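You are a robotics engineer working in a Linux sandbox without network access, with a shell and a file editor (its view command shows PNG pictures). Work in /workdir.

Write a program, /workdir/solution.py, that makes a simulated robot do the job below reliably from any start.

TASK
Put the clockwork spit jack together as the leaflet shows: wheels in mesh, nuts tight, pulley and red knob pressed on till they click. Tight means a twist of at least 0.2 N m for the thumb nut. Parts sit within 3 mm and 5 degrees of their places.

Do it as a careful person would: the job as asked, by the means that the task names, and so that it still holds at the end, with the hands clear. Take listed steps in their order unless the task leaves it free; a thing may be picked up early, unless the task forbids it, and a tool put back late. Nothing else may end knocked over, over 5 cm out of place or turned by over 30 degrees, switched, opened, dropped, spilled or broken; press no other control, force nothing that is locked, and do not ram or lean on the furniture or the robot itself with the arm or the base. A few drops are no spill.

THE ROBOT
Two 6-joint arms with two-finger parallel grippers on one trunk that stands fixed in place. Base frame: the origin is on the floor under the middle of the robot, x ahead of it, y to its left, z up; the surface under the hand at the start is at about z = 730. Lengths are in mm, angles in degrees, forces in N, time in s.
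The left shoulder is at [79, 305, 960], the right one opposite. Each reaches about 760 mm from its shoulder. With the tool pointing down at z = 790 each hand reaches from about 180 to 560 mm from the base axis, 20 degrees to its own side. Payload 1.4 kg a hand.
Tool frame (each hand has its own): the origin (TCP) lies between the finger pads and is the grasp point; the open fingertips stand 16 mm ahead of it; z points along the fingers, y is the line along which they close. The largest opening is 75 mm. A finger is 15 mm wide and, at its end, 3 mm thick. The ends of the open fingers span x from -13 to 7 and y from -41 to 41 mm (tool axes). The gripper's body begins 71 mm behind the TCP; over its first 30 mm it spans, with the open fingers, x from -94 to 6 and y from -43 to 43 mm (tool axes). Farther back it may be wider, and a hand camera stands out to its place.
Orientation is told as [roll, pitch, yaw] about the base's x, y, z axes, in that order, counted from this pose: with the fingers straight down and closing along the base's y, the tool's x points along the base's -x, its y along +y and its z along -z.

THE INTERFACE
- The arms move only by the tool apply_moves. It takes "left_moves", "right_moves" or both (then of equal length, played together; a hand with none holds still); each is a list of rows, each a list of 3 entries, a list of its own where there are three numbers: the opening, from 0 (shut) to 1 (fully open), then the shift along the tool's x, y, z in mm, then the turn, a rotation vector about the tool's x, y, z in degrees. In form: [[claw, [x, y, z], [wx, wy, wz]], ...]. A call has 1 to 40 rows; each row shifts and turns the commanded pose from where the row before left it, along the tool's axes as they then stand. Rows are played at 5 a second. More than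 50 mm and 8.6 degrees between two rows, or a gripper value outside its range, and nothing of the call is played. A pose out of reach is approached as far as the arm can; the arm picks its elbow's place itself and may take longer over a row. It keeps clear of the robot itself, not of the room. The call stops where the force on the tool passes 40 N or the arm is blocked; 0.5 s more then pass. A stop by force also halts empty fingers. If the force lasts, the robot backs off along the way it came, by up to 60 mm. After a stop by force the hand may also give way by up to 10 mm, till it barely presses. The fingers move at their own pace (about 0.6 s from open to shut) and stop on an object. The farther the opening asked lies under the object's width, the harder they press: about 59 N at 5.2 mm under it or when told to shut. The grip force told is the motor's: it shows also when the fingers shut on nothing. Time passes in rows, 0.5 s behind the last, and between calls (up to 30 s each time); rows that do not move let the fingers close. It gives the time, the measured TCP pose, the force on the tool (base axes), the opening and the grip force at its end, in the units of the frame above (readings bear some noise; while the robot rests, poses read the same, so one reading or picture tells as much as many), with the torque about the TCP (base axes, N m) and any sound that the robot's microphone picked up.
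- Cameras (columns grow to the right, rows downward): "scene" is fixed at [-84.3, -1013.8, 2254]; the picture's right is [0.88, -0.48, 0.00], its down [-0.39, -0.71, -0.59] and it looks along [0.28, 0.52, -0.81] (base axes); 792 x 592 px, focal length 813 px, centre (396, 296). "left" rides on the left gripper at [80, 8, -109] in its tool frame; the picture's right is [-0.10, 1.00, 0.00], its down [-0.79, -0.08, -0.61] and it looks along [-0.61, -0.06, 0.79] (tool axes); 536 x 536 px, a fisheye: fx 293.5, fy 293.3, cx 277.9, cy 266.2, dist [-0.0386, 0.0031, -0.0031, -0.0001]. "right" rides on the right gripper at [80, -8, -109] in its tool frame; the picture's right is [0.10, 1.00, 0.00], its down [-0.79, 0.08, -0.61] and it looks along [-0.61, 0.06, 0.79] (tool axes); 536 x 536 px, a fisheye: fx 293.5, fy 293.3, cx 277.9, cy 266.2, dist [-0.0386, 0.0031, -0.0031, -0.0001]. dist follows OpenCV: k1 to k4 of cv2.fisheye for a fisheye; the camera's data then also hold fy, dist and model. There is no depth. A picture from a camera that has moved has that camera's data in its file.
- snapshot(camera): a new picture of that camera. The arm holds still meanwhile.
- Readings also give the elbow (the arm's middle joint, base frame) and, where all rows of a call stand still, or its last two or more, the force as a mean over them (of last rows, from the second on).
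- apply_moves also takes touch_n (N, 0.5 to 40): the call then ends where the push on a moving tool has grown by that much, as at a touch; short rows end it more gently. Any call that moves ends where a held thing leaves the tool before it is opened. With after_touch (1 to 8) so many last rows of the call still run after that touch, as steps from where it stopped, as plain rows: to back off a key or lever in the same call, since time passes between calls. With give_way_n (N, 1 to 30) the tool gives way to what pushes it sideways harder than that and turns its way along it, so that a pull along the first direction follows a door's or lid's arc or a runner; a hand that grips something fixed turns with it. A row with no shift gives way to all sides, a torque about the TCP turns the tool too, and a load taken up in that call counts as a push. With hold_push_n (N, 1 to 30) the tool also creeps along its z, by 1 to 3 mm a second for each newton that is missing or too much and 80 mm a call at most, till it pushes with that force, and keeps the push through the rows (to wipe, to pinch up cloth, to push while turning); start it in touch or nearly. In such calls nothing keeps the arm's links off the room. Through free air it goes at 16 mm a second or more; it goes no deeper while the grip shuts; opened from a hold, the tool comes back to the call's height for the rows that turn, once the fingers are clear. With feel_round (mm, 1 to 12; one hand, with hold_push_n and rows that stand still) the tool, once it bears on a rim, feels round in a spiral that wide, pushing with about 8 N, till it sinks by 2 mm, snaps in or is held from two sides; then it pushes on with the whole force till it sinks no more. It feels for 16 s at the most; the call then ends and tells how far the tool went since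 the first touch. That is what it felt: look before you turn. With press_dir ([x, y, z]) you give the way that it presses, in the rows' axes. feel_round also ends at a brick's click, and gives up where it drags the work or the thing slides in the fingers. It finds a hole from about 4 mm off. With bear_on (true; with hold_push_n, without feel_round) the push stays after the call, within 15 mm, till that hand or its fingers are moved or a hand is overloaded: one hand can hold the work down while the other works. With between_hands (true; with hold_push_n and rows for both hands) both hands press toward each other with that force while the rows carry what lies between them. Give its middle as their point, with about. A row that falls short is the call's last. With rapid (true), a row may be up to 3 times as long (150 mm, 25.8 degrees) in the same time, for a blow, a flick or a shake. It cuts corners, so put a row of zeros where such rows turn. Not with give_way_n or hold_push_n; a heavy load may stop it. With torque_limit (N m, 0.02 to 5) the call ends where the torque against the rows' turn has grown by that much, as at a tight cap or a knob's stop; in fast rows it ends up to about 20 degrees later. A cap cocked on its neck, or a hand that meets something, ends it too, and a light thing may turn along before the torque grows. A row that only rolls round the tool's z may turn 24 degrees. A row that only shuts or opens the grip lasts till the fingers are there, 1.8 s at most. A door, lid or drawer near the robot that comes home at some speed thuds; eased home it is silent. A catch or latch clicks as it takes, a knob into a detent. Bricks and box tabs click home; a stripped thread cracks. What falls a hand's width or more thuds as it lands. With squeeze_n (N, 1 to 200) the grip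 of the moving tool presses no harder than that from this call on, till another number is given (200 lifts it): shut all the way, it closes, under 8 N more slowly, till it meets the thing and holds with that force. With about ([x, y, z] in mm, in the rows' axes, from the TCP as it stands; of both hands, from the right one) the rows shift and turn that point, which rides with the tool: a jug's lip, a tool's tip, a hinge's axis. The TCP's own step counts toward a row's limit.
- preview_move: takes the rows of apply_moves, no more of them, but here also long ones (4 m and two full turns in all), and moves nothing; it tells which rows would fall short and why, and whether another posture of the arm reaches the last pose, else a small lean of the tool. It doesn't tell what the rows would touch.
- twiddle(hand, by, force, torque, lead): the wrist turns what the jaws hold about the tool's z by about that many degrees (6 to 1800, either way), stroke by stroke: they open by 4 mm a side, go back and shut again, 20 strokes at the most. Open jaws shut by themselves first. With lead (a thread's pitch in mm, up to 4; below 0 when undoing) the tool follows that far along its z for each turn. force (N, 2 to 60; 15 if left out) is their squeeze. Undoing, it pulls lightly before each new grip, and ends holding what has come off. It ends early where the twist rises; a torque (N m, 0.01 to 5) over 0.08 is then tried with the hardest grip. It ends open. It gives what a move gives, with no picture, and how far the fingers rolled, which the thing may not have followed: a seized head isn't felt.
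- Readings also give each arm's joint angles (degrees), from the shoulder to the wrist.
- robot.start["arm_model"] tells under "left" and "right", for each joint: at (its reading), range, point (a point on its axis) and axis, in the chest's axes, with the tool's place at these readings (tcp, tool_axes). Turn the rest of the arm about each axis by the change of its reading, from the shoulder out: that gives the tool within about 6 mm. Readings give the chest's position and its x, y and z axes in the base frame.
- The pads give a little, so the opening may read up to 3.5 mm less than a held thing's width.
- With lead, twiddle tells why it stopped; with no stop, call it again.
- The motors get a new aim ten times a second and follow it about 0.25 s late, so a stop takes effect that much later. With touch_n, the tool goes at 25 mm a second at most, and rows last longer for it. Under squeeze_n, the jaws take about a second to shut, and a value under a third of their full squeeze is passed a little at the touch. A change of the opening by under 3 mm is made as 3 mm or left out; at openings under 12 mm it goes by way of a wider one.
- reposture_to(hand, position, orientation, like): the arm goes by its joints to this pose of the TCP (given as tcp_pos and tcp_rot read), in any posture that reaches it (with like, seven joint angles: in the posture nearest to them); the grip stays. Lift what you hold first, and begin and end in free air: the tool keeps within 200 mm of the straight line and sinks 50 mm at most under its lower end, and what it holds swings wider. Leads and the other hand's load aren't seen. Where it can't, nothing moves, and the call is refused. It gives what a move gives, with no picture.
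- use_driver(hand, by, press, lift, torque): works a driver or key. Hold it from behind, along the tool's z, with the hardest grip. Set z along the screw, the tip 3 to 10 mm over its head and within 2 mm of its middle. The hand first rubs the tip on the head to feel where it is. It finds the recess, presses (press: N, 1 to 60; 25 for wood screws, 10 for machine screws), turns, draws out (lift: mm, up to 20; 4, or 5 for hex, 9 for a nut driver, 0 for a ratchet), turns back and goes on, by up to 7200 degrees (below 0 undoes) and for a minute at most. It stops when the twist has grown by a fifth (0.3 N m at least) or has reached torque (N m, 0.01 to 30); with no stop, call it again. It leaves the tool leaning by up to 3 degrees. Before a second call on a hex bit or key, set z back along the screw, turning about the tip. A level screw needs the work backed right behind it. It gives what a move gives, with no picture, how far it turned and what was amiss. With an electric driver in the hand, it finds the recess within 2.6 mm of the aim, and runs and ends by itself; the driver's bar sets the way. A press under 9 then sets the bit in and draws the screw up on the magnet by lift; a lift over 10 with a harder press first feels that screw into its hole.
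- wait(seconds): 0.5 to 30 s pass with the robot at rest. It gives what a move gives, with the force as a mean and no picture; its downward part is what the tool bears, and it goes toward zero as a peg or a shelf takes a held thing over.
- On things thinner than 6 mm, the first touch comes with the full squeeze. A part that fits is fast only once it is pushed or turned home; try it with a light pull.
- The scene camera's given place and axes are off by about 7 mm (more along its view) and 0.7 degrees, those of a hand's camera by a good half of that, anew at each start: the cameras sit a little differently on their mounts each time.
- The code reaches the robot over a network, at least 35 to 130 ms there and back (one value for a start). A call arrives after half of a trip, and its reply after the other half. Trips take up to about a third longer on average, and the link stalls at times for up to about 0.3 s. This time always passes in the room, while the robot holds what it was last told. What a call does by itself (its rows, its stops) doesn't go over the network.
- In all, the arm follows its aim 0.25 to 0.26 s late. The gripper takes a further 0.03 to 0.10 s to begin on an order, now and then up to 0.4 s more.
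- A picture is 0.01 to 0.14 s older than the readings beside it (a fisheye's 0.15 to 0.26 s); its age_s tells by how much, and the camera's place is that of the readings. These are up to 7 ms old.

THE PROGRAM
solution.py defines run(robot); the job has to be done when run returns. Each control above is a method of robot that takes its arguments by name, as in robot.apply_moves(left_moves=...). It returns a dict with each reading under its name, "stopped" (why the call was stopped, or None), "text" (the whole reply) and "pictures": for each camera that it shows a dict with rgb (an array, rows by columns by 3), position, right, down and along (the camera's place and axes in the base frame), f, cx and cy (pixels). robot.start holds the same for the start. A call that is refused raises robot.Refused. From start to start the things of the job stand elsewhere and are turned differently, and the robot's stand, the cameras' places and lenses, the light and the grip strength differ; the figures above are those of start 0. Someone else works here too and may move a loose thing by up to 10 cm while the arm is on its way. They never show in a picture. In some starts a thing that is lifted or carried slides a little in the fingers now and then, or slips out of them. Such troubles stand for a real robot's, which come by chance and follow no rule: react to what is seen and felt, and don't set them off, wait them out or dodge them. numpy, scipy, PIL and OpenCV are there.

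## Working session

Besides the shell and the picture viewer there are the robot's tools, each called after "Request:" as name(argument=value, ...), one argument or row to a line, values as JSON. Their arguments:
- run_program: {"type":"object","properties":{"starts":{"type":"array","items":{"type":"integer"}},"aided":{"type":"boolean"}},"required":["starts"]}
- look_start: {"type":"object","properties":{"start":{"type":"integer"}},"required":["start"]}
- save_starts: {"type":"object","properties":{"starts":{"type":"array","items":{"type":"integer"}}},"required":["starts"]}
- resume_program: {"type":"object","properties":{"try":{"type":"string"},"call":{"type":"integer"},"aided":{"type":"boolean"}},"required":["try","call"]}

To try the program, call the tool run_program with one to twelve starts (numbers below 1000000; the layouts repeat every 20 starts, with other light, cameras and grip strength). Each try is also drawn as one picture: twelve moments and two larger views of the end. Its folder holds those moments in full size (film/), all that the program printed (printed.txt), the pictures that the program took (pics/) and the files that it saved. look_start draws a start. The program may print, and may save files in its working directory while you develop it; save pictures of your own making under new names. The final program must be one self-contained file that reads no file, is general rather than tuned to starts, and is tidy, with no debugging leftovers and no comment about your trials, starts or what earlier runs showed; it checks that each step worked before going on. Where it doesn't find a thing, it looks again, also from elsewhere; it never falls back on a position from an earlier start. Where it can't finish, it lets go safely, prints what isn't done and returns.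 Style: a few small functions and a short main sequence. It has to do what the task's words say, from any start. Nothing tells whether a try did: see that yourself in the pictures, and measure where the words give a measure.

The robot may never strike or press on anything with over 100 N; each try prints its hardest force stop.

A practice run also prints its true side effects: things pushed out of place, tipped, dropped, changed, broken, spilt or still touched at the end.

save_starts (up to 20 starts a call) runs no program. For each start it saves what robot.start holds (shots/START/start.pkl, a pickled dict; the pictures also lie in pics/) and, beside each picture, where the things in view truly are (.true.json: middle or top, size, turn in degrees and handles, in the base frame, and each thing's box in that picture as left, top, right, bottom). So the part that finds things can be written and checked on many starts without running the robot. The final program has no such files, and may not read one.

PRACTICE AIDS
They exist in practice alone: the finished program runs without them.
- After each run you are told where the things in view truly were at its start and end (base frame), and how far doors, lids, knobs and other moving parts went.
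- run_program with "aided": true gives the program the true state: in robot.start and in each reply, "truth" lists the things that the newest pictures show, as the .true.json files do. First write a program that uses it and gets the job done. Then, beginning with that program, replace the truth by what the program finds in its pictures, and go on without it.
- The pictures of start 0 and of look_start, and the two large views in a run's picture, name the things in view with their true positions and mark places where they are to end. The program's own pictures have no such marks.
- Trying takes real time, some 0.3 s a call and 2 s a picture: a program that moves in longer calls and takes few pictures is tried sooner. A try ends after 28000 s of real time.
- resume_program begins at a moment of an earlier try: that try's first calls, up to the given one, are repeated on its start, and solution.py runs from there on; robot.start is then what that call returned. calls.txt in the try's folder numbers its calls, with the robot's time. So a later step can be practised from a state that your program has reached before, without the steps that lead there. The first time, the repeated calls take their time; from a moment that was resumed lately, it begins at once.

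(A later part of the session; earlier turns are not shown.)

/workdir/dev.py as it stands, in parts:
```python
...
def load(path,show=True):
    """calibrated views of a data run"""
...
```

```bash
cd /workdir && cat src/50_fit.py src/55_calib.py src/60_bench.py
```

```text
# ---------------------------------------------------------------- fitting

LOOSE = np.array([20, 20, 20, 10, 10, 10.0])


def fit(shape, T, views, spread=LOOSE, blurs=(4, 3, 2, 1.5, 1, 1, 0.7), blockers=()):
    """Lays a thing's edges on those in the views, from a guess that is good to spread (mm and degrees).

    Gives the pose, the share of its edges that were found, and the information on the pose."""
    guess, trust = T, np.diag(1 / np.square(spread)) if np.ndim(spread) == 1 else spread
    for blur in blurs:
        H, g, found, count = (sum(x) for x in zip(*[v.pull(shape, T, blockers, blur) for v in views]))
        T = nudged(T, np.linalg.solve(H + trust, g + trust @ gap(guess, T)))
    return T, found / max(count, 20), H


def top_view(view, low, high, z, size):
    """The picture as it lies on a level plane, with x along rows and y along columns; and the plane's points."""
    grid = np.stack(np.meshgrid(np.arange(low[0], high[0], size), np.arange(low[1], high[1], size), [z], indexing="ij"), -1)[:, :, 0]
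    return sample(view.rgb, view.project(grid)), grid
# ---------------------------------------------------------------- calibration

FAULT_SPREAD = np.array([1.0, 0.8, 0.8, 2.5, 2.0, 2.5, 3.0, 3.0, 4.5, 0.45, 0.45, 0.45])
WOBBLE = np.array([0.5, 0.5, 0.5, 0.08, 0.08, 0.08])    # of a calibrated camera's pose


def lever(offset):
    """Takes a step about one point to the same step about a point that lies off it by offset."""
    A = np.eye(6)
    A[:3, 3:] = np.radians(np.cross(np.eye(3), offset)).T
    return A


def find_mount(arm, views):
    """Finds the camera's place on its mount from the fingers, which the views show at several openings."""
    trust, best = np.diag(FAULT_SPREAD[6:] ** -2), (0, None, None)
    for offset in [np.zeros(3), *np.eye(3) * 5, *np.eye(3) * -5]:
        T = pose(offset)
        for blur in (4, 3, 2, 1.5, 1, 0.7):
            pulls = []
            for view in views:
                view.T, view.masks = arm.lens, []
                pulls.append(view.pull(fingers(round(view.width)), T, [(PALM, T)], blur))
            H, g, found, _ = (sum(x) for x in zip(*pulls))
            A = lever(arm.lens[:3, 3])
            T = nudged(T, np.linalg.solve(H / 4 + A.T @ trust @ A, g / 4 - A.T @ trust @ A @ gap(T, np.eye(4))))
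        best = max(best, (found, gap(inverse(T) @ arm.lens, arm.lens), np.linalg.inv(A).T @ H @ np.linalg.inv(A) / 4), key=lambda b: b[0])
    arm.fault[6:], arm.mount_seen = best[1], best[1:]


def find_frame(view):
    """The frame's pose from its black plate, with no guess to start from; and how well it fits."""
    picture, grid = top_view(view, (150, -520), (860, 520), MAT_TOP + PLATE, 3.0)
    shown = view.sees(grid.reshape(-1, 3)).reshape(grid.shape[:2])
    dark = (picture.max(2) < 0.42 * np.percentile(picture.max(2)[shown], 85)) & shown
    dark = cv2.morphologyEx(dark.astype(np.uint8), cv2.MORPH_CLOSE, np.ones((3, 3)))
    dark = cv2.morphologyEx(dark, cv2.MORPH_OPEN, cv2.getStructuringElement(cv2.MORPH_ELLIPSE, (7, 7)))
    best = (None, 0.0, None)
    for contour in cv2.findContours(dark, cv2.RETR_EXTERNAL, cv2.CHAIN_APPROX_SIMPLE)[0]:
        box = cv2.boxPoints(cv2.minAreaRect(contour))[:, ::-1] * 3.0 + grid[0, 0, :2]
        short, long = sorted(np.diff(box[:3], axis=0), key=np.linalg.norm)
        if 170 < np.linalg.norm(long) < 270 and 85 < np.linalg.norm(short) < 155:
            for yaw in heading(long) + np.array([0, 180]):
                guess = pose([*box.mean(0), MAT_TOP], turn(UP, yaw))
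                tried = fit(FRAME, guess, [view], np.array([20, 20, 20, 4, 4, 6]), (6, 5, 4, 3, 3, 2, 2, 1.5, 1, 1, 0.7))
                best = max(best, tried, key=lambda b: b[1])
    return best


def calibrate(arms, sightings):
    """Finds each arm's fault and the frame's pose from sightings: (view, the frame in its camera's axes, information)."""
    first = sightings[0][0].T @ sightings[0][1]
    x = np.r_[np.concatenate([arm.fault for arm in arms]), first[:2, 3], heading(first[:3, 0])]
    for _ in range(6):
        frame = pose([*x[-3:-1], MAT_TOP], turn(UP, x[-1]))
        H = np.diag(np.r_[np.tile(FAULT_SPREAD ** -2, len(arms)), 0, 0, 0])
        g, misses = -H @ x, []
        for k, arm in enumerate(arms):
            arm.fault, mount = x[12 * k:12 * k + 12], slice(12 * k + 6, 12 * k + 12)
            H[mount, mount] += arm.mount_seen[1]
            g[mount] += arm.mount_seen[1] @ (arm.mount_seen[0] - x[mount])
        for view, seen, information in sightings:
            arm, k = view.arm, 12 * arms.index(view.arm)
            arm.own(view, view.q, view.width)
            A, J = lever(frame[:3, 3] - view.eye), np.zeros((6, len(x)))
            tool, J[:, k:k + 6] = arm.rates(view.q + arm.bend(view.q, arm.fault), frame[:3, 3])
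            J[:, k + 6:k + 12], J[[0, 1, 5], [-3, -2, -1]] = A @ np.kron(np.eye(2), tool[:3, :3]), -1
            weight = np.linalg.inv(np.linalg.inv(information + 1e-4 * np.eye(6)) + A * WOBBLE ** 2 @ A.T)
            miss = gap(frame, view.T @ seen)
            misses.append(miss @ weight @ miss)
            weight /= 1 + misses[-1] / max(15, 2 * np.median(misses)) if _ else 1
            H, g = H + J.T @ weight @ J, g + J.T @ weight @ miss
        x = x + np.linalg.solve(H, g)
    return frame, np.array(misses), np.sqrt(np.diag(np.linalg.inv(H)))


def sight(view, guesses):
    """A sighting of the frame in one view from the best of the guesses, and how well it fits."""
    T, score, information = max((fit(FRAME, T, [view], np.array([3, 3, 3, 1, 1, 1.0]), (2, 1.5, 1, 1, 0.7, 0.7)) for T in guesses), key=lambda b: b[1])
    return (view, inverse(view.T) @ T, information), score
# ---------------------------------------------------------------- what stands where, and ways round it

class Thing:
    def __init__(self, shape, T, kind=None):
        self.shape, self.T, self.kind, self.seat = shape, T, kind, None

    @property
    def middle(self):
        return carry(self.T, self.shape.middle)


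class Bench:
    """The robot's picture of the table."""

    def __init__(self, robot):
        self.robot, self.arms = robot, [Arm(robot, "left"), Arm(robot, "right")]
        self.mat, self.frame, self.things = pose([530, 0, MAT_TOP]), None, []

    def ground(self, points, margin=0.0):
        """The height of mat or table under each point."""
        on_mat = (np.abs(carry(inverse(self.mat), points)[..., :2]) < MAT_SHAPE.corners.max(0)[:2] + margin).all(-1)
        return np.where(on_mat, MAT_TOP, TABLE_TOP)

    def cloud(self, without=()):
        return np.concatenate([carry(t.T, t.shape.skin) for t in self.things if t not in without] + [np.zeros((0, 3))])

    def room(self, shape, T, cloud, enough=25.0):
        """The least distance from a shape at T to the ground, the leaflet and the points of the cloud."""
        corners = carry(T, shape.corners)
        behind = carry(inverse(self.mat), corners)
        least = min((corners[:, 2] - self.ground(corners, 3)).min(), (LEAFLET_FOOT + LEAFLET_LEAN * behind[:, 2] - behind[:, 0]).min(), enough)
        near = cloud[((cloud > corners.min(0) - enough) & (cloud < corners.max(0) + enough)).all(1)]
        return min(least, shape.distance(carry(inverse(T), near)).min()) if len(near) else least

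    def hand_room(self, T, opening, cloud, held=None):
        """The same for a hand with its load, which is a shape and its pose in the tool's axes."""
        shapes = [(fingers(round(opening)), T), (WRIST, T)] + ([(held[0], T @ held[1])] if held else [])
        return min(self.room(shape, X, cloud) for shape, X in shapes)

    def route(self, arm, goal, held=None, opening=None):
        """A free path of joint angles to the goal: straight if it can be, else over the top."""
        cloud, here, opening = self.cloud(), arm.tool(), arm.width if opening is None else opening
        need = min(18, *(self.hand_room(T, opening, cloud, held) - 1.5 for T in (here, goal)))
        perch = pose(arm.base + [330, 0, 40], turn([0, 1, 0], -25) @ FINGERS_DOWN)
        for level, between in [(level, between) for between in ([], [perch]) for level in (0, 830, 860, 890, 920, 960, 1000)]:
            try:
                over = [eased(arm, raised(T, max(0, level - T[2, 3]))) for T in (here, goal)]
                stops = [arm.joints, *arm.line(over[0], start=here)][:1 if over[0][2, 3] < here[2, 3] + 1 else None]
                stops += [arm.solve(T) for T in between + over[1:]] + (arm.line(goal, start=over[1]) if over[1][2, 3] > goal[2, 3] + 1 else [])
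            except Stuck:
                continue
            path = [q for a, b in zip(stops, stops[1:]) for q in np.linspace(a, b, int(np.abs(b - a) @ STRIDE) + 2)[1:]]
            if all(self.hand_room(arm.tool(q), opening, cloud, held) >= need for q in path):
                return path
        raise Stuck("there is no free way for the hand")

    def go(self, arm, goal, held=None, opening=None):
        """Takes the hand to the goal through free air."""
        for _ in range(3):
            path = self.route(arm, goal, held, max(arm.width, opening or 0))
            arm.follow(path + path[-1:], None if opening is None else opening / 75)
            if np.linalg.norm(gap(arm.tool(), goal) * [1, 1, 1, 3, 3, 3]) < 12:
                return
        raise Stuck("the arm doesn't get to its place")


LEAFLET_FOOT, LEAFLET_LEAN = 160.0, 0.3    # from the mat's middle; mm back for each mm up
STRIDE = np.array([0.22, 0.22, 0.2, 0.16, 0.14, 0.13])    # rows for each degree of a joint


def eased(arm, T):
    """T, or where the arm can't reach it the nearest pose drawn in and leaning outward."""
    outward = unit((T[:3, 3] - arm.base) * [1, 1, 0])
    tries = np.array([nudged(T, np.r_[-k * outward, np.cross(outward, UP) * k / 2]) for k in range(0, 80, 4)])
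    return tries[np.argmax(arm.ease(tries) > 1)]
```

```bash
cd /workdir && cat t/common.py t/e1.py dev.py build.py sheet.py
```

```text
import pickle,time,sys,io,glob,traceback
np.set_printoptions(precision=1,suppress=True,linewidth=200)
G=globals()
class Rec:
    def __init__(s,robot,n=0): s.r=robot; s.start=robot.start; s.Refused=robot.Refused; s.n=n; s.f=open('log.txt','w',buffering=1); s.truth=robot.start.get('truth') or []; G['LOG']=s
    def say(s,*a): print(f'[{s.n}]',*a,file=s.f)
    def __getattr__(s,name):
        def call(**k):
            r=getattr(s.r,name)(**k); s.n+=name!='preview_move'
            if r.get('truth'): s.truth=r['truth']
            if name!='snapshot':
                side=k.get('hand') or ('left' if 'left_moves' in k else 'right'); o={a:b for a,b in k.items() if 'moves' not in a}
                extra=[l for l in r['text'].split('\n') if l and not l.startswith(('left_','right_','clock','chest','truth'))]
                s.say(name[:5],side[0],len(k.get(side+'_moves',[])),o or '',r.get(side+'_tcp_pos'),'F',r.get(side+'_wrist_force'),'M',r.get(side+'_torque'),'w',r.get(side+'_gripper_width'),r.get(side+'_gripper_force'),' | '.join(extra)[:400])
            return r
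        return call
def say(*a): LOG.say('##',*a)
class Pk(pickle.Pickler):
    def persistent_id(s,o):
        if isinstance(o,(Rec,)): return 'LOG'
        if isinstance(o,(type,Shape)) or type(o).__name__=='Kind':
            for k,v in G.items():
                if v is o: return k
            if type(o).__name__=='Kind': return 'kind:'+o.name
class Upk(pickle.Unpickler):
    def persistent_load(s,k): return [x for x in KINDS if x.name==k[5:]][0] if k.startswith('kind:') else G[k]
def keep(name,o):
    Pk(open(f'{name}.pk','wb')).dump((LOG.n,o)); say('checkpoint',name)
def back(robot,path):
    Rec(robot); LOG.n,o=Upk(open(path,'rb')).load(); return o
def tp(p,pitch,yaw,roll=0): return pose(p,turn(UP,yaw)@turn([0,1,0],-pitch)@turn(UP,roll)@FINGERS_DOWN)
def viewpose(a,target,dist,pitch,side=0,roll=0,off=8):
    az=heading(np.array(target)-a.base)+side
    T=tp([0,0,0],pitch,az,roll); d=T[:3,:3]@[-np.sin(np.radians(off)),0,np.cos(np.radians(off))]
    T[:3,3]=np.array(target)-d*dist-T[:3,:3]@a.lens[:3,3]
    return T
SHAPES={'jack frame':FRAME,'spring barrel':BARREL,'large wheel':LARGE_WHEEL,'small wheel':SMALL_WHEEL,'fan fly':FLY,'steel pillar':PILLAR,'brass bridge':BRIDGE,'ratchet':RATCHET,'steel pawl':PAWL,'winding key':KEY,'bronze bell':BELL,'thumb nut':NUT,'boxwood pulley':PULLEY}
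def park(B,a): B.go(a,tp([300,np.sign(a.base[1])*470,930],10,np.sign(a.base[1])*20))
def setup(robot):
    B=Bench(Rec(robot)); th=robot.start['truth']; t=[t for t in th if t['name']=='jack frame'][0]; c=np.array(t['centre'],float); F0=pose([*c[:2],MAT_TOP],turn(UP,t['yaw']))
    br=[t for t in th if 'bridge' in t['name']][0]['centre']; B.mat=pose([br[0]-41,br[1]+324,MAT_TOP])
    for t in th:
        S=SHAPES.get(t['name'])
        if S is not None: R=turn(UP,t['yaw']); B.things.append(Thing(S,pose(t['centre']-R@S.middle*[1,1,1],R))); B.things[-1].name=t['name']; B.things[-1].tilt=t.get('tilt',0)
    B.frame=[t for t in B.things if t.shape is FRAME][0]; B.frame.T=F0; V=[]; S=[]
    for a in B.arms: park(B,a)
    for a in B.arms:
        B.go(a,tp([470,a.base[1]*1.1,900],10,0)); vs=[a.look()]; a.grip(15); vs.append(a.look()); find_mount(a,vs); n=0
        for dist,pitch,side,roll in [(300,15,0,0),(230,40,20,0),(260,20,0,-50),(330,45,0,50),(230,35,-25,30),(400,20,0,0),(260,55,0,-30),(380,60,20,10),(220,50,-20,-10),(300,35,0,-40),(350,35,-20,60),(250,5,0,40),(420,45,-10,0),(300,60,-20,20)]:
            T=viewpose(a,c-[0,0,20],dist,pitch,side,roll,14)
            if n>=6 or a.ease(T[None])[0]<6 or B.hand_room(T,20,B.cloud())<24: continue
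            B.go(a,T); V.append(a.look()); n+=1
        park(B,a)
    for v in V:
        T,sc,H=find_frame(v.arm.own(v,v.q,v.width))
        if sc>.45: S.append((v,inverse(v.T)@T,H))
    for it in range(3):
        F,m,sd=calibrate(B.arms,S); old={x[0]:x[1] for x in S}; R=[sight(v.arm.own(v,v.q,v.width),[F]+([v.T@old[v]] if v in old else [])) for v in V]; S=[r[0] for r in R if r[1]>.45]
    F,m,sd=calibrate(B.arms,S); B.W=F@inverse(F0); B.mat=B.W@B.mat; say('calib',m)
    for t in B.things: t.T=B.W@t.T
    return B
def snap(v,c,half,things,name):
    c=np.array(c,float); z=unit(c-v.eye); x=unit(np.cross(z,UP)) if abs(z[2])<0.97 else unit(np.cross(v.T[:3,1],z)); y=np.cross(z,x); scale=200/half
    a,b=np.meshgrid((np.arange(400)-200)/scale,(np.arange(400)-200)/scale); im=cv2.remap(v.rgb,v.project(c+a[...,None]*x+b[...,None]*y).astype(np.float32),None,cv2.INTER_CUBIC)
    im=(255*(im/255)**.65).astype(np.uint8); L=np.linalg.norm(c-v.eye)
    for k,(s,T) in enumerate(things):
        for p in v.trace(s,T,[t for j,t in enumerate(things) if j!=k],2.5)[0]-v.eye:
            u=int(round(p@x/(p@z)*L*scale+200)); w=int(round(p@y/(p@z)*L*scale+200))
            if 0<=u<399 and 0<=w<399: im[w:w+2,u:u+2]=[(0,255,0),(255,0,255),(0,255,255),(255,0,0)][k%4]
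    cv2.putText(im,f'{LOG.n} {name}',(2,14),0,.5,(255,255,0),1); G['NS']=G.get('NS',0)+1; cv2.imwrite(f'x{NS:03d}.jpg',im[...,::-1])
def run(robot):
    B=setup(robot); keep('cal',B); L,R=B.arms; F=B.frame.T
    mid=np.r_[np.mean(PINS[:2],0),44]; yaw=heading(F[:3,:3]@np.r_[np.subtract(PINS[1],PINS[0]),0])+90
    T=tp(carry(F,mid),22,yaw); B.go(L,raised(T,70),opening=53); L.move(T,15); say(L.settle(T,1))
    L.grip(0,squeeze_n=60); v=L.look(); snap(v,T[:3,3],90,[(FRAME,F)],'grip'); a0=L.aim; T0=L.chain(a0)[0]
    for h in range(10,71,10):
        L.play([L.joints_for(raised(T0,h)[None])[0]]); say(h,gap(L.tool(),T),L.force)
    v=L.look(); X,sc,_=fit(FRAME,L.tool()@inverse(T)@F,[v]); snap(v,T[:3,3],90,[(FRAME,X)],'up'); say(sc,gap(X,F))
    goal=pose([300,-10,900],T[:3,:3]); L.move(raised(L.tool(),900-L.tool()[2,3])); L.move(goal); 
    v=L.look(); X,sc,_=fit(FRAME,L.tool()@inverse(T)@F,[v]); snap(v,goal[:3,3],90,[(FRAME,X)],'there'); say(sc,gap(X,F))
    goal[2,3]=T[2,3]-12+15; L.move(goal,15); goal[2,3]-=15; L.move(goal,3); L.play([L.joints_for(raised(L.chain(L.aim)[0],-10)[None])[0]]); L.grip(53)
    L.move(raised(L.tool(),90)); L.look()
import glob,pickle,sys,json,time
import numpy as np,cv2
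np.set_printoptions(precision=2,suppress=True,linewidth=200)
import os
if os.path.exists("/workdir/v/m.png"): os.remove("/workdir/v/m.png")
for _f in sorted(glob.glob('/workdir/src/[0-8]*.py')): exec(compile(open(_f).read(),_f,'exec'))
def crop(v,c,half=50,scale=5,things=(),blockers=(),gamma=0.75,aspect=1.0,dots=True):
    """upright pinhole crop around world point c with model edges drawn"""
    c=np.array(c,float); z=unit(c-v.eye); x=unit(np.cross(z,UP)) if abs(z[2])<0.97 else unit(np.cross(z,-v.T[:3,1])*-1); y=np.cross(z,x)
    H=int(2*half*scale); W=int(H*aspect)
    a,b=np.meshgrid((np.arange(W)-W/2)/scale,(np.arange(H)-H/2)/scale)
    im=cv2.remap(v.rgb,v.project(c+a[...,None]*x+b[...,None]*y).astype(np.float32),None,cv2.INTER_CUBIC)
    im=(255*(im/255)**gamma).astype(np.uint8); L=np.linalg.norm(c-v.eye)
    for k,(s,T) in enumerate(things):
        P=v.trace(s,T,[t for j,t in enumerate(things) if j!=k]+list(blockers),2.0)[0]-v.eye
        for p in P:
            u=int(round((p@x/(p@z)*L*scale+W/2))); w=int(round((p@y/(p@z)*L*scale+H/2)))
            if 0<=u<W-1 and 0<=w<H-1: im[w:w+(2 if scale>3 else 1),u:u+(2 if scale>3 else 1)]=[(0,255,0),(255,0,255),(0,255,255),(255,0,0)][k%4]
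    return im
def tile(ims,cols,out='/workdir/v/m.png',labels=None):
    h=max(i.shape[0] for i in ims); w=max(i.shape[1] for i in ims); W=np.zeros((h*((len(ims)+cols-1)//cols),w*min(cols,len(ims)),3),np.uint8)
    for k,i in enumerate(ims):
        W[k//cols*h:k//cols*h+i.shape[0],k%cols*w:k%cols*w+i.shape[1]]=i
        if labels is not None: cv2.putText(W,str(labels[k]),(k%cols*w+2,k//cols*h+12),0,0.42,(255,255,0),1)
    cv2.imwrite(out,W[...,::-1])
def edge_ids(shape,T,eye,spacing):
    a,b,n1,n2=shape.edges.transpose(1,0,2); look=carry(inverse(T),eye)-a
    one,two=(look*n1).sum(1)>0,(look*n2).sum(1)>0; ids=np.nonzero((one!=two)|(shape.sharp&one))[0]
    ends=np.cumsum(np.linalg.norm(np.cross((b-a)[ids],unit(look[ids])),axis=1)); at=np.arange(spacing/2,ends[-1],spacing); i=np.searchsorted(ends,at)
    return ids[i],1-(ends[i]-at)/np.diff(np.r_[0,ends])[i]
def fit_dims(make,x,obs,blurs=(2,1.5,1,1,.7,.7,.7),prior=2.0,free=None,cams=False):
    """make(x)->Shape ; obs: list of [T, [views], dof(6)] ; fits x and each T (and view poses if cams)"""
    x=np.array(x,float); x0=x.copy(); n=len(x); free=np.arange(n) if free is None else np.array(free)
    for blur in blurs:
        m=len(free); cache={}
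        def shapes(key):
            if key not in cache:
                mk=(lambda y:make(y)) if key is None else (lambda y:make(y,key))
                S=mk(x); cache[key]=S,[(mk(x+0.01*np.eye(n)[j]).edges[:,:2]-S.edges[:,:2])*100 for j in free]
            return cache[key]
        groups=[(o,[v]) for o in obs for v in o[1]] if cams else [(o,o[1]) for o in obs]
        Hs=np.eye(m)/prior**2; gs=(x0-x)[free]/prior**2; back=[]; tot=[0,0]
        for o,vs in groups:
            T=o[0]; H=np.zeros((m+6,m+6)); g=np.zeros(m+6)
            for v in vs:
                S,dS=shapes(getattr(v,'key',None))
                size=np.linalg.norm(carry(T,S.middle)-v.eye)/v.focal[0]; ids,sh=edge_ids(S,T,v.eye,2*size)
                P=carry(T,S.edges[ids,0]*(1-sh[:,None])+S.edges[ids,1]*sh[:,None]); ok=v.sees(P,[(S,T)]+list(o[3] if len(o)>3 else []))
                if getattr(v,'ok',None) is not None: ok&=sample(v.ok,v.project(P)[None])[0]>250
                if ok.sum()<8: continue
                ids,sh=ids[ok],sh[ok]; P=P[ok]; al=unit(S.edges[ids,1]-S.edges[ids,0])@T[:3,:3].T
                px=v.project(P); rt=v.project(P+0.01*np.eye(3)[:,None])*100-px*100; nr=unit(np.einsum('kni,nk->ni',rt,al))[:,::-1]*[1,-1]; rt=np.einsum('kni,ni->nk',rt,nr)
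                off,cl=v.edges_near(px,nr,int(3*blur+1)); od=cl*np.exp(-.5*(off/blur)**2); w=od.sum(1)/(od.sum(1)+.25); ms=(od*off).sum(1)/(od.sum(1)+1e-9)
                Jd=np.array([(((d[ids,0]*(1-sh[:,None])+d[ids,1]*sh[:,None])@T[:3,:3].T)*rt).sum(1) for d in dS]).reshape(m,len(ids)).T
                J=np.c_[Jd,rt,np.radians(np.cross(P-T[:3,3],rt))]; sc=J.T*w/(2*blur)**2; H+=sc@J; g+=sc@ms; tot[0]+=od.max(1).sum(); tot[1]+=len(P)
            H[m:,m:]+=np.diag(1/np.array(o[2],float)**2); Hi=np.linalg.inv(H[m:,m:])
            Hs+=H[:m,:m]-H[:m,m:]@Hi@H[m:,:m]; gs+=g[:m]-H[:m,m:]@Hi@g[m:]; back.append((o,vs,Hi,H[m:,:m],g[m:]))
        dx=np.linalg.solve(Hs,gs); x[free]+=dx
        for o,vs,Hi,B,g in back:
            T2=nudged(o[0],Hi@(g-B@dx))
            if cams: vs[0].T=o[0]@inverse(T2)@vs[0].T
            else: o[0]=T2
    print('score',tot[0]/tot[1],'sd',np.sqrt(np.diag(np.linalg.inv(Hs))))
    return x
class Fake:
    def __init__(s,start): s.start=start
def arms_of(start): return {s:Arm(Fake(start),s) for s in ('left','right')}
def gridim(im,u0,v0,sc,step=10,su=1,sv=1):
    im=im.copy()
    for k in range(-300,301,step):
        u=int((k-u0)*sc*su); v=int((k-v0)*sc*sv)
        if 0<=u<im.shape[1]: im[::3,u]=(0,255,0); cv2.putText(im,str(k),(u+1,10),0,0.35,(0,255,255),1)
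        if 0<=v<im.shape[0]: im[v,::3]=(0,255,0); cv2.putText(im,str(k),(1,v-1),0,0.35,(0,255,255),1)
    return im

def load(path,show=True):
    """calibrated views of a data run"""
    st,log=pickle.load(open(path+'/log.pkl','rb')); A=arms_of(st)
    for l in log: l['v']=A[l['side']].own(View(l['pic']),l['q'],l['width'])
    for side,a in A.items(): find_mount(a,[l['v'] for l in log if l['tag']=='claw' and l['side']==side])
    S=[]; V=[l['v'] for l in log if l['tag']=='frame']
    for v in V:
        v.arm.own(v,v.q,v.width); T,sc,H=find_frame(v)
        if sc>.45: S.append((v,inverse(v.T)@T,H))
    for it in range(3):
        F,m,sd=calibrate(list(A.values()),S); old={s[0]:s[1] for s in S}; R=[sight(v.arm.own(v,v.q,v.width),[F]+([v.T@old[v]] if v in old else [])) for v in V]; S=[r[0] for r in R if r[1]>.45]
    F,m,sd=calibrate(list(A.values()),S)
    if show: print(path,F[:3,3],turn_of(F)[2:],[(t['centre'],t['yaw']) for t in st['truth'] if 'frame' in t['name']],'\n',m,np.array([r[1] for r in R]),'\n',A['left'].fault,A['right'].fault)
    for l in log: A[l['side']].own(l['v'],l['q'],l['width'])
    return st,log,A,F,S
def truthW(st,F):
    t=[t for t in st['truth'] if 'frame' in t['name']][0]; return F@inverse(pose([*t['centre'][:2],742],turn(UP,t['yaw'])))
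def partviews(runs=('009_start3','009_start13','008_start3','008_start13','008_start12','008_start8')):
    f='/workdir/v/pv.pkl'; out=[]
    for r in runs:
        st,log,A,F,S=load('/workdir/runs/'+r,False); W=truthW(st,F)
        for t in st['truth']:
            c=carry(W,t['centre']); vs=sorted([l['v'] for l in log if l['v'].sees(c[None])[0] and l['v'].inside(l['v'].project(c),25)],key=lambda v:np.linalg.norm(v.eye-c))
            out.append(dict(run=r,name=t['name'],c=c,yaw=t['yaw']+heading(W[:3,0]),tilt=t.get('tilt',0),views=vs,t=t))
    return out
#!/usr/bin/env python3
"""build.py [test.py] : concatenates src (and a test's run) into solution.py"""
import glob,sys
parts=[open(f).read().strip('\n') for f in sorted(glob.glob('/workdir/src/*.py'))]
parts+=[open(f).read() for f in sys.argv[1:]]
open('/workdir/solution.py','w').write('\n\n\n'.join(parts)+'\n')
import sys,glob,cv2
from dev import tile
f=sorted(glob.glob(f'/workdir/runs/{sys.argv[1]}/x*.jpg')); sl=eval('slice('+sys.argv[2].replace(':',',')+')') if len(sys.argv)>2 else slice(None)
f=f[sl]; n=len(f); sc=1 if n<=12 else .75 if n<=24 else .6; cols=4 if n<=12 else 6 if n<=24 else 8
tile([cv2.resize(cv2.imread(x)[...,::-1],None,fx=sc,fy=sc,interpolation=cv2.INTER_AREA) for x in f],cols); print(n)
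```

View /workdir/start0/pics/000_scene.png

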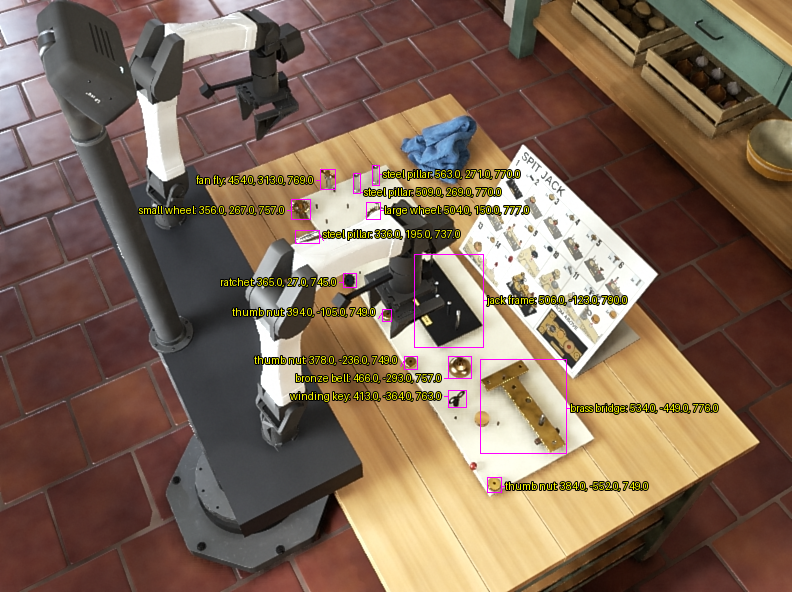

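```bash
cd /workdir; ls runs runs/003_start0/pics; cat summ.py; python3 - <<'E'
import json,glob
for s in range(20):
    th={}
    for f in glob.glob(f'shots/{s}/*.true.json')+glob.glob(f'shots/{s}/pics/*.true.json'):
        d=json.load(open(f))
        for t in (d if isinstance(d,list) else d.get('things',[])):
            th[(t['name'],tuple(round(x) for x in t['centre'][:2]))]=t
    fr=[t for t in th.values() if 'frame' in t['name']]; br=[t for t in th.values() if 'bridge' in t['name']]
    print(s,len(th),[(t['centre'][:2],t['yaw']) for t in fr+br])
E
```

```text
runs:
002_start0
003_start0
004_start0
005_start0
005_start1
005_start2
005_start3
006_start12
006_start2
006_start3
007_start0
008_start12
008_start13
008_start3
008_start8
009_start13
009_start3
009_start9
010_start13

runs/003_start0/pics:
000_left.json
000_left.png
000_right.json
000_right.png
000_scene.json
000_scene.png
003_right.json
003_right.png
005_right.json
005_right.png
008_right.json
008_right.png
010_right.json
010_right.png
012_right.json
012_right.png
014_right.json
014_right.png
016_right.json
016_right.png
019_right.json
019_right.png
021_right.json
021_right.png
023_right.json
023_right.png
025_right.json
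025_right.png
027_right.json
027_right.png
import json,glob
for s in range(20):
    th={}
    for c in ['scene','left','right']:
        for t in json.load(open(f'shots/{s}/pics/000_{c}.true.json'))['things']:
            th[(t['name'],tuple(t['centre']))]=t
    print('start',s)
    print('  '+'; '.join(f"{k[0]} {[int(x) for x in k[1]]} y{int(t['yaw'])}"+(f" T{t['tilt']}" if t['tilt'] else '') for k,t in th.items()))
0 16 [([506.0, -123.0], -90.0), ([534.0, -449.0], -90.0)]
1 16 [([576.0, 194.0], 87.0), ([584.0, -149.0], -90.0)]
2 16 [([556.0, 27.0], -90.0), ([584.0, -299.0], -90.0)]
3 16 [([506.0, -23.0], -90.0), ([534.0, -349.0], -90.0)]
4 16 [([606.0, -73.0], -90.0), ([634.0, -399.0], -90.0)]
5 16 [([556.0, -23.0], -90.0), ([584.0, -349.0], -90.0)]
6 16 [([555.0, 76.0], -94.0), ([580.0, -240.0], -90.0)]
7 16 [([641.0, -74.0], 88.0), ([625.0, -407.0], -90.0)]
8 16 [([556.0, -123.0], -90.0), ([584.0, -449.0], -90.0)]
9 16 [([506.0, 127.0], -90.0), ([534.0, -199.0], -90.0)]
10 16 [([556.0, -84.0], -90.0), ([584.0, -410.0], -90.0)]
11 16 [([606.0, -73.0], -90.0), ([634.0, -399.0], -90.0)]
12 16 [([506.0, 77.0], -90.0), ([534.0, -249.0], -90.0)]
13 16 [([506.0, -23.0], -90.0), ([534.0, -349.0], -90.0)]
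14 16 [([556.0, 27.0], -90.0), ([584.0, -299.0], -90.0)]
15 16 [([565.0, 8.0], 85.0), ([584.0, -299.0], -90.0)]
16 16 [([554.0, -10.0], 4.0), ([584.0, -349.0], -90.0)]
17 16 [([556.0, 177.0], -90.0), ([584.0, -149.0], -90.0)]
18 16 [([556.0, -73.0], -90.0), ([584.0, -399.0], -90.0)]
19 16 [([556.0, -23.0], -90.0), ([584.0, -349.0], -90.0)]
```

```bash
cd /workdir && python3 - <<'E'
import cv2,glob,numpy as np
f=sorted(glob.glob('runs/003_start0/pics/*right.png'))[1:]
ims=[cv2.resize(cv2.rotate(cv2.imread(x),cv2.ROTATE_180),None,fx=.75,fy=.75) for x in f]
W=np.vstack([np.hstack(ims[i:i+4]) for i in range(0,12,4)])
cv2.imwrite('v/m.png',W); print(f)
E
python3 summ.py | cut -c1-900 | head -42
```

```text
['runs/003_start0/pics/003_right.png', 'runs/003_start0/pics/005_right.png', 'runs/003_start0/pics/008_right.png', 'runs/003_start0/pics/010_right.png', 'runs/003_start0/pics/012_right.png', 'runs/003_start0/pics/014_right.png', 'runs/003_start0/pics/016_right.png', 'runs/003_start0/pics/019_right.png', 'runs/003_start0/pics/021_right.png', 'runs/003_start0/pics/023_right.png', 'runs/003_start0/pics/025_right.png', 'runs/003_start0/pics/027_right.png']
start 0
  jack frame [506, -123, 790] y-90; spring barrel [534, 59, 769] y95; large wheel [504, 150, 777] y170; small wheel [356, 267, 757] y138; fan fly [454, 313, 769] y-59; steel pillar [509, 269, 770] y65; steel pillar [563, 271, 770] y-155; steel pillar [336, 195, 737] y-91 T90; brass bridge [534, -449, 776] y-90; ratchet [365, 27, 745] y-48 T48; steel pawl [442, 158, 746] y-13; winding key [413, -364, 763] y-173; bronze bell [466, -293, 757] y-90; thumb nut [378, -236, 749] y-47; thumb nut [384, -552, 749] y-147; thumb nut [394, -105, 749] y161
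start 1
  jack frame [576, 194, 790] y87; spring barrel [570, 363, 769] y-173; large wheel [474, 625, 766] y-105; small wheel [618, 475, 769] y92; fan fly [427, 269, 769] y142; steel pillar [382, 573, 737] y-90 T90; steel pillar [408, 533, 758] y79; steel pillar [499, 444, 770] y3; brass bridge [584, -149, 776] y-90; ratchet [546, 549, 746] y139; steel pawl [470, 118, 746] y179; winding key [496, -19, 763] y46; bronze bell [440, 180, 757] y-22; thumb nut [497, -110, 749] y-172; thumb nut [423, -106, 749] y66; thumb nut [430, 78, 749] y178
start 2
  jack frame [556, 27, 790] y-90; spring barrel [616, 216, 769] y-46; large wheel [519, 297, 777] y-90; small wheel [420, 345, 769] y-72; fan fly [461, 243, 769] y-71; steel pillar [456, 93, 770] y-90; steel pillar [609, 309, 770] y-137; steel pillar [385, 248, 737] y93 T90; brass bridge [584, -299, 776] y-90; ratchet [422, 462, 746] y139; steel pawl [426, 61, 746] y9; winding key [467, -297, 763] y-143; bronze bell [516, -143, 757] y-90; thumb nut [407, 1, 740] y162 T27; thumb nut [411, -421, 740] y48 T30; thumb nut [444, -196, 751] y160 T10
start 3
  jack frame [506, -23, 790] y-90; spring barrel [519, 151, 769] y139; large wheel [443, 257, 777] y-45; small wheel [444, 337, 769] y-180; fan fly [542, 409, 769] y-144; steel pillar [519, 352, 770] y-171; steel pillar [563, 225, 770] y158; steel pillar [326, 278, 737] y-88 T90; brass bridge [534, -349, 776] y-90; ratchet [356, 337, 741] y-74 T26; steel pawl [385, 407, 746] y-30; winding key [379, -233, 763] y-82; bronze bell [389, -47, 757] y131; thumb nut [455, -371, 749] y-10; thumb nut [380, 52, 749] y75; thumb nut [453, -499, 737] y-103 T180
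start 4
  jack frame [606, -73, 790] y-90; spring barrel [629, 107, 769] y107; large wheel [569, 197, 777] y-90; small wheel [564, 279, 769] y-90; fan fly [472, 405, 739] y177 T83; steel pillar [434, 45, 737] y-92 T90; steel pillar [633, 302, 770] y62; steel pillar [427, 284, 737] y-89 T90; brass bridge [634, -399, 776] y-90; ratchet [491, 112, 746] y-154; steel pawl [479, 301, 746] y157; winding key [508, -495, 763] y-109; bronze bell [456, -49, 753] y115 T22; thumb nut [543, -223, 749] y105; thumb nut [474, -131, 749] y-5; thumb nut [520, -359, 749] y-37
start 5
  jack frame [556, -23, 790] y-90; spring barrel [539, 155, 769] y-90; large wheel [599, 447, 758] y-15 T60; small wheel [606, 341, 769] y89; fan fly [631, 274, 769] y-4; steel pillar [422, 382, 770] y-6; steel pillar [522, 236, 770] y27; steel pillar [455, 61, 770] y148; brass bridge [584, -349, 776] y-90; ratchet [412, 134, 743] y-47 T34; steel pawl [614, 219, 746] y-86; winding key [482, -480, 751] y170; bronze bell [433, -94, 757] y-165; thumb nut [402, 39, 743] y91 T90; thumb nut [487, -259, 749] y100; thumb nut [479, -436, 749] y64
start 6
  jack frame [555, 76, 790] y-94; spring barrel [566, 237, 769] y180; large wheel [451, 363, 777] y-113; small wheel [629, 324, 769] y-56; fan fly [417, 453, 769] y124; steel pillar [432, 261, 770] y116; steel pillar [564, 485, 770] y-139; steel pillar [512, 465, 770] y160; brass bridge [580, -240, 776] y-90; ratchet [446, 158, 746] y20; steel pawl [600, 438, 746] y11; winding key [488, -264, 763] y104; bronze bell [512, -84, 757] y-90; thumb nut [404, 65, 740] y161 T30; thumb nut [426, 14, 749] y95; thumb nut [462, -185, 749] y77
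start 7
  jack frame [641, -74, 790] y88; spring barrel [673, 123, 769] y-6; large wheel [483, 195, 777] y94; small wheel [650, 276, 769] y128; fan fly [470, 340, 769] y171; steel pillar [646, 216, 770] y-46; steel pillar [572, 290, 770] y47; steel pillar [466, 3, 770] y78; brass bridge [625, -407, 776] y-90; ratchet [521, 292, 746] y101; steel pawl [485, -44, 746] y125; winding key [544, -152, 763] y94; bronze bell [476, -118, 757] y-41; thumb nut [445, -274, 743] y-87 T90; thumb nut [539, -42, 749] y-178; thumb nut [478, -220, 749] y28
start 8
  jack frame [556, -123, 790] y-90; spring barrel [564, 95, 769] y131; large wheel [433, 272, 777] y-33; small wheel [514, 229, 769] y-90; fan fly [557, 283, 769] y161; steel pillar [581, 237, 770] y89; steel pillar [510, 309, 770] y-89; steel pillar [624, 185, 770] y170; brass bridge [584, -449, 776] y-90; ratchet [432, 129, 746] y-145; steel pawl [429, -213, 746] y-47; winding key [447, -452, 763] y-16; bronze bell [440, -41, 757] y43; thumb nut [486, -288, 749] y13; thumb nut [424, -299, 749] y52; thumb nut [404, -356, 737] y-3
start 9
  jack frame [506, 127, 790] y-90; spring barrel [558, 306, 769] y-17; large wheel [362, 195, 766] y137; small wheel [457, 397, 769] y111; fan fly [448, 294, 769] y-60; steel pillar [471, 465, 770] y174; steel pillar [513, 575, 758] y-17; steel pillar [329, 382, 737] y89 T90; brass bridge [534, -199, 776] y-90; ratchet [403, 29, 746] y122; steel pawl [390, 320, 746] y20; winding key [371, -266, 763] y150; bronze bell [466, -43, 757] y-90; thumb nut [391, 91, 749] y-6; thumb nut [422, -329, 737] y63; thumb nut [452, -132, 749] y-157
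start 10
  jack frame [556, -84, 790] y-90; spring barrel [618, 103, 769] y108; large wheel [603, 209, 777] y12; small wheel [432, 259, 769] y-34; fan fly [576, 363, 758] y-75; steel pillar [528, 207, 770] y39; steel pillar [480, 104, 770] y-1; steel pillar [488, 189, 770] y127; brass bridge [584, -410, 776] y-90; ratchet [413, 100, 743] y35 T39; steel pawl [414, -109, 743] y-176 T45; winding key [406, -301, 751] y147; bronze bell [454, 16, 757] y-159; thumb nut [409, -426, 740] y95 T32; thumb nut [499, -292, 749] y-124; thumb nut [462, -461, 749] y-5
start 11
  jack frame [606, -73, 790] y-90; spring barrel [589, 105, 769] y-90; large wheel [544, 202, 777] y-15; small wheel [671, 207, 769] y-152; fan fly [642, 321, 769] y132; steel pillar [482, -120, 770] y-23; steel pillar [521, 66, 770] y-125; steel pillar [455, 67, 758] y74; brass bridge [634, -399, 776] y-90; ratchet [519, 339, 746] y-88; steel pawl [458, 117, 734] y-81; winding key [438, -487, 736] y-88 T100; bronze bell [566, -243, 757] y-90; thumb nut [497, 12, 749] y90; thumb nut [482, -61, 749] y180; thumb nut [499, -384, 749] y-144
start 12
  jack frame [506, 77, 790] y-90; spring barrel [551, 268, 769] y-80; large wheel [389, 194, 777] y-172; small wheel [477, 421, 769] y8; fan fly [541, 470, 769] y-167; steel pillar [384, 297, 770] y-72; steel pillar [413, 548, 737] y-1 T90; steel pillar [555, 512, 770] y-9; brass bridge [534, -249, 776] y-90; ratchet [391, 97, 746] y-155; steel pawl [533, 422, 746] y-47; winding key [445, -361, 763] y160; bronze bell [413, -108, 757] y85; thumb nut [359, -14, 740] y-73 T30; thumb nut [384, -174, 749] y-150; thumb nut [397, 44, 749] y72
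start 13
  jack frame [506, -23, 790] y-90; spring barrel [489, 155, 769] y-90; large wheel [469, 247, 777] y-90; small wheel [584, 221, 769] y133; fan fly [416, 355, 769] y105; steel pillar [401, 202, 770] y177; steel pillar [460, 414, 770] y67; steel pillar [474, 335, 770] y-135; brass bridge [534, -349, 776] y-90; ratchet [557, 315, 746] y-61; steel pawl [555, 374, 746] y53; winding key [426, -473, 751] y-156; bronze bell [466, -193, 757] y-90; thumb nut [359, -430, 740] y-80 T31; thumb nut [358, -108, 740] y75 T28; thumb nut [383, 22, 749] y-4
start 14
  jack frame [556, 27, 790] y-90; spring barrel [539, 205, 769] y-90; large wheel [591, 310, 777] y-24; small wheel [488, 308, 769] y19; fan fly [491, 477, 758] y-32; steel pillar [414, 474, 758] y72; steel pillar [459, 120, 770] y137; steel pillar [478, 171, 770] y-120; brass bridge [584, -299, 776] y-90; ratchet [571, 425, 746] y56; steel pawl [437, 43, 746] y-155; winding key [440, -449, 736] y20 T100; bronze bell [449, -98, 757] y9; thumb nut [493, -222, 749] y-136; thumb nut [404, -221, 737] y-1; thumb nut [457, -362, 749] y-105
start 15
  jack frame [565, 8, 790] y85; spring barrel [595, 195, 769] y-5; large wheel [519, 297, 777] y-90; small wheel [597, 472, 757] y24; fan fly [521, 229, 769] y-141; steel pillar [603, 304, 770] y-62; steel pillar [530, 147, 770] y-8; steel pillar [598, 410, 770] y179; brass bridge [584, -299, 776] y-90; ratchet [444, 64, 746] y-165; steel pawl [436, 249, 746] y82; winding key [406, -249, 751] y7; bronze bell [516, -143, 757] y-90; thumb nut [482, -275, 749] y53; thumb nut [408, -20, 740] y75 T29; thumb nut [490, -381, 749] y-147
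start 16
  jack frame [554, -10, 790] y4; spring barrel [535, 111, 769] y-17; large wheel [629, 278, 777] y-13; small wheel [464, 244, 769] y-175; fan fly [569, 402, 769] y35; steel pillar [410, 351, 758] y72; steel pillar [585, 338, 770] y123; steel pillar [603, 201, 770] y-26; brass bridge [584, -349, 776] y-90; ratchet [530, 270, 746] y97; steel pawl [496, 360, 746] y-32; winding key [408, -264, 751] y-89; bronze bell [491, -157, 757] y82; thumb nut [498, -289, 749] y-111; thumb nut [489, -482, 743] y-3 T90; thumb nut [404, -174, 743] y-90 T90
start 17
  jack frame [556, 177, 790] y-90; spring barrel [588, 355, 769] y13; large wheel [431, 624, 766] y70; small wheel [576, 563, 769] y13; fan fly [434, 268, 769] y-5; steel pillar [631, 466, 770] y-162; steel pillar [424, 550, 770] y151; steel pillar [492, 584, 770] y161; brass bridge [584, -149, 776] y-90; ratchet [441, 421, 746] y156; steel pawl [504, 328, 746] y-142; winding key [499, -49, 763] y-132; bronze bell [433, 174, 757] y-123; thumb nut [409, -25, 742] y16 T49; thumb nut [404, -100, 737] y-71; thumb nut [454, -218, 749] y12
start 18
  jack frame [556, -73, 790] y-90; spring barrel [598, 121, 769] y-154; large wheel [607, 221, 777] y-147; small wheel [497, 73, 769] y-86; fan fly [577, 338, 769] y-33; steel pillar [536, 287, 770] y-84; steel pillar [551, 380, 758] y100; steel pillar [501, 336, 770] y-118; brass bridge [584, -399, 776] y-90; ratchet [429, 114, 746] y-42; steel pawl [462, -142, 746] y-113; winding key [455, -545, 736] y179 T100; bronze bell [516, -243, 757] y-90; thumb nut [458, -277, 752] y-149 T37; thumb nut [453, -408, 749] y-178; thumb nut [446, -341, 749] y-90
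start 19
  jack frame [556, -23, 790] y-90; spring barrel [539, 155, 769] y-90; large wheel [466, 368, 777] y-92; small wheel [576, 326, 769] y-116; fan fly [597, 402, 769] y36; steel pillar [602, 202, 770] y-91; steel pillar [456, 218, 770] y143; steel pillar [475, 426, 758] y175; brass bridge [584, -349, 776] y-90; ratchet [442, 163, 746] y137; steel pawl [432, 33, 746] y-44; winding key [461, -450, 763] y155; bronze bell [478, -347, 757] y-98; thumb nut [428, -226, 749] y2; thumb nut [423, -129, 749] y166; thumb nut [409, -28, 742] y136 T49
```

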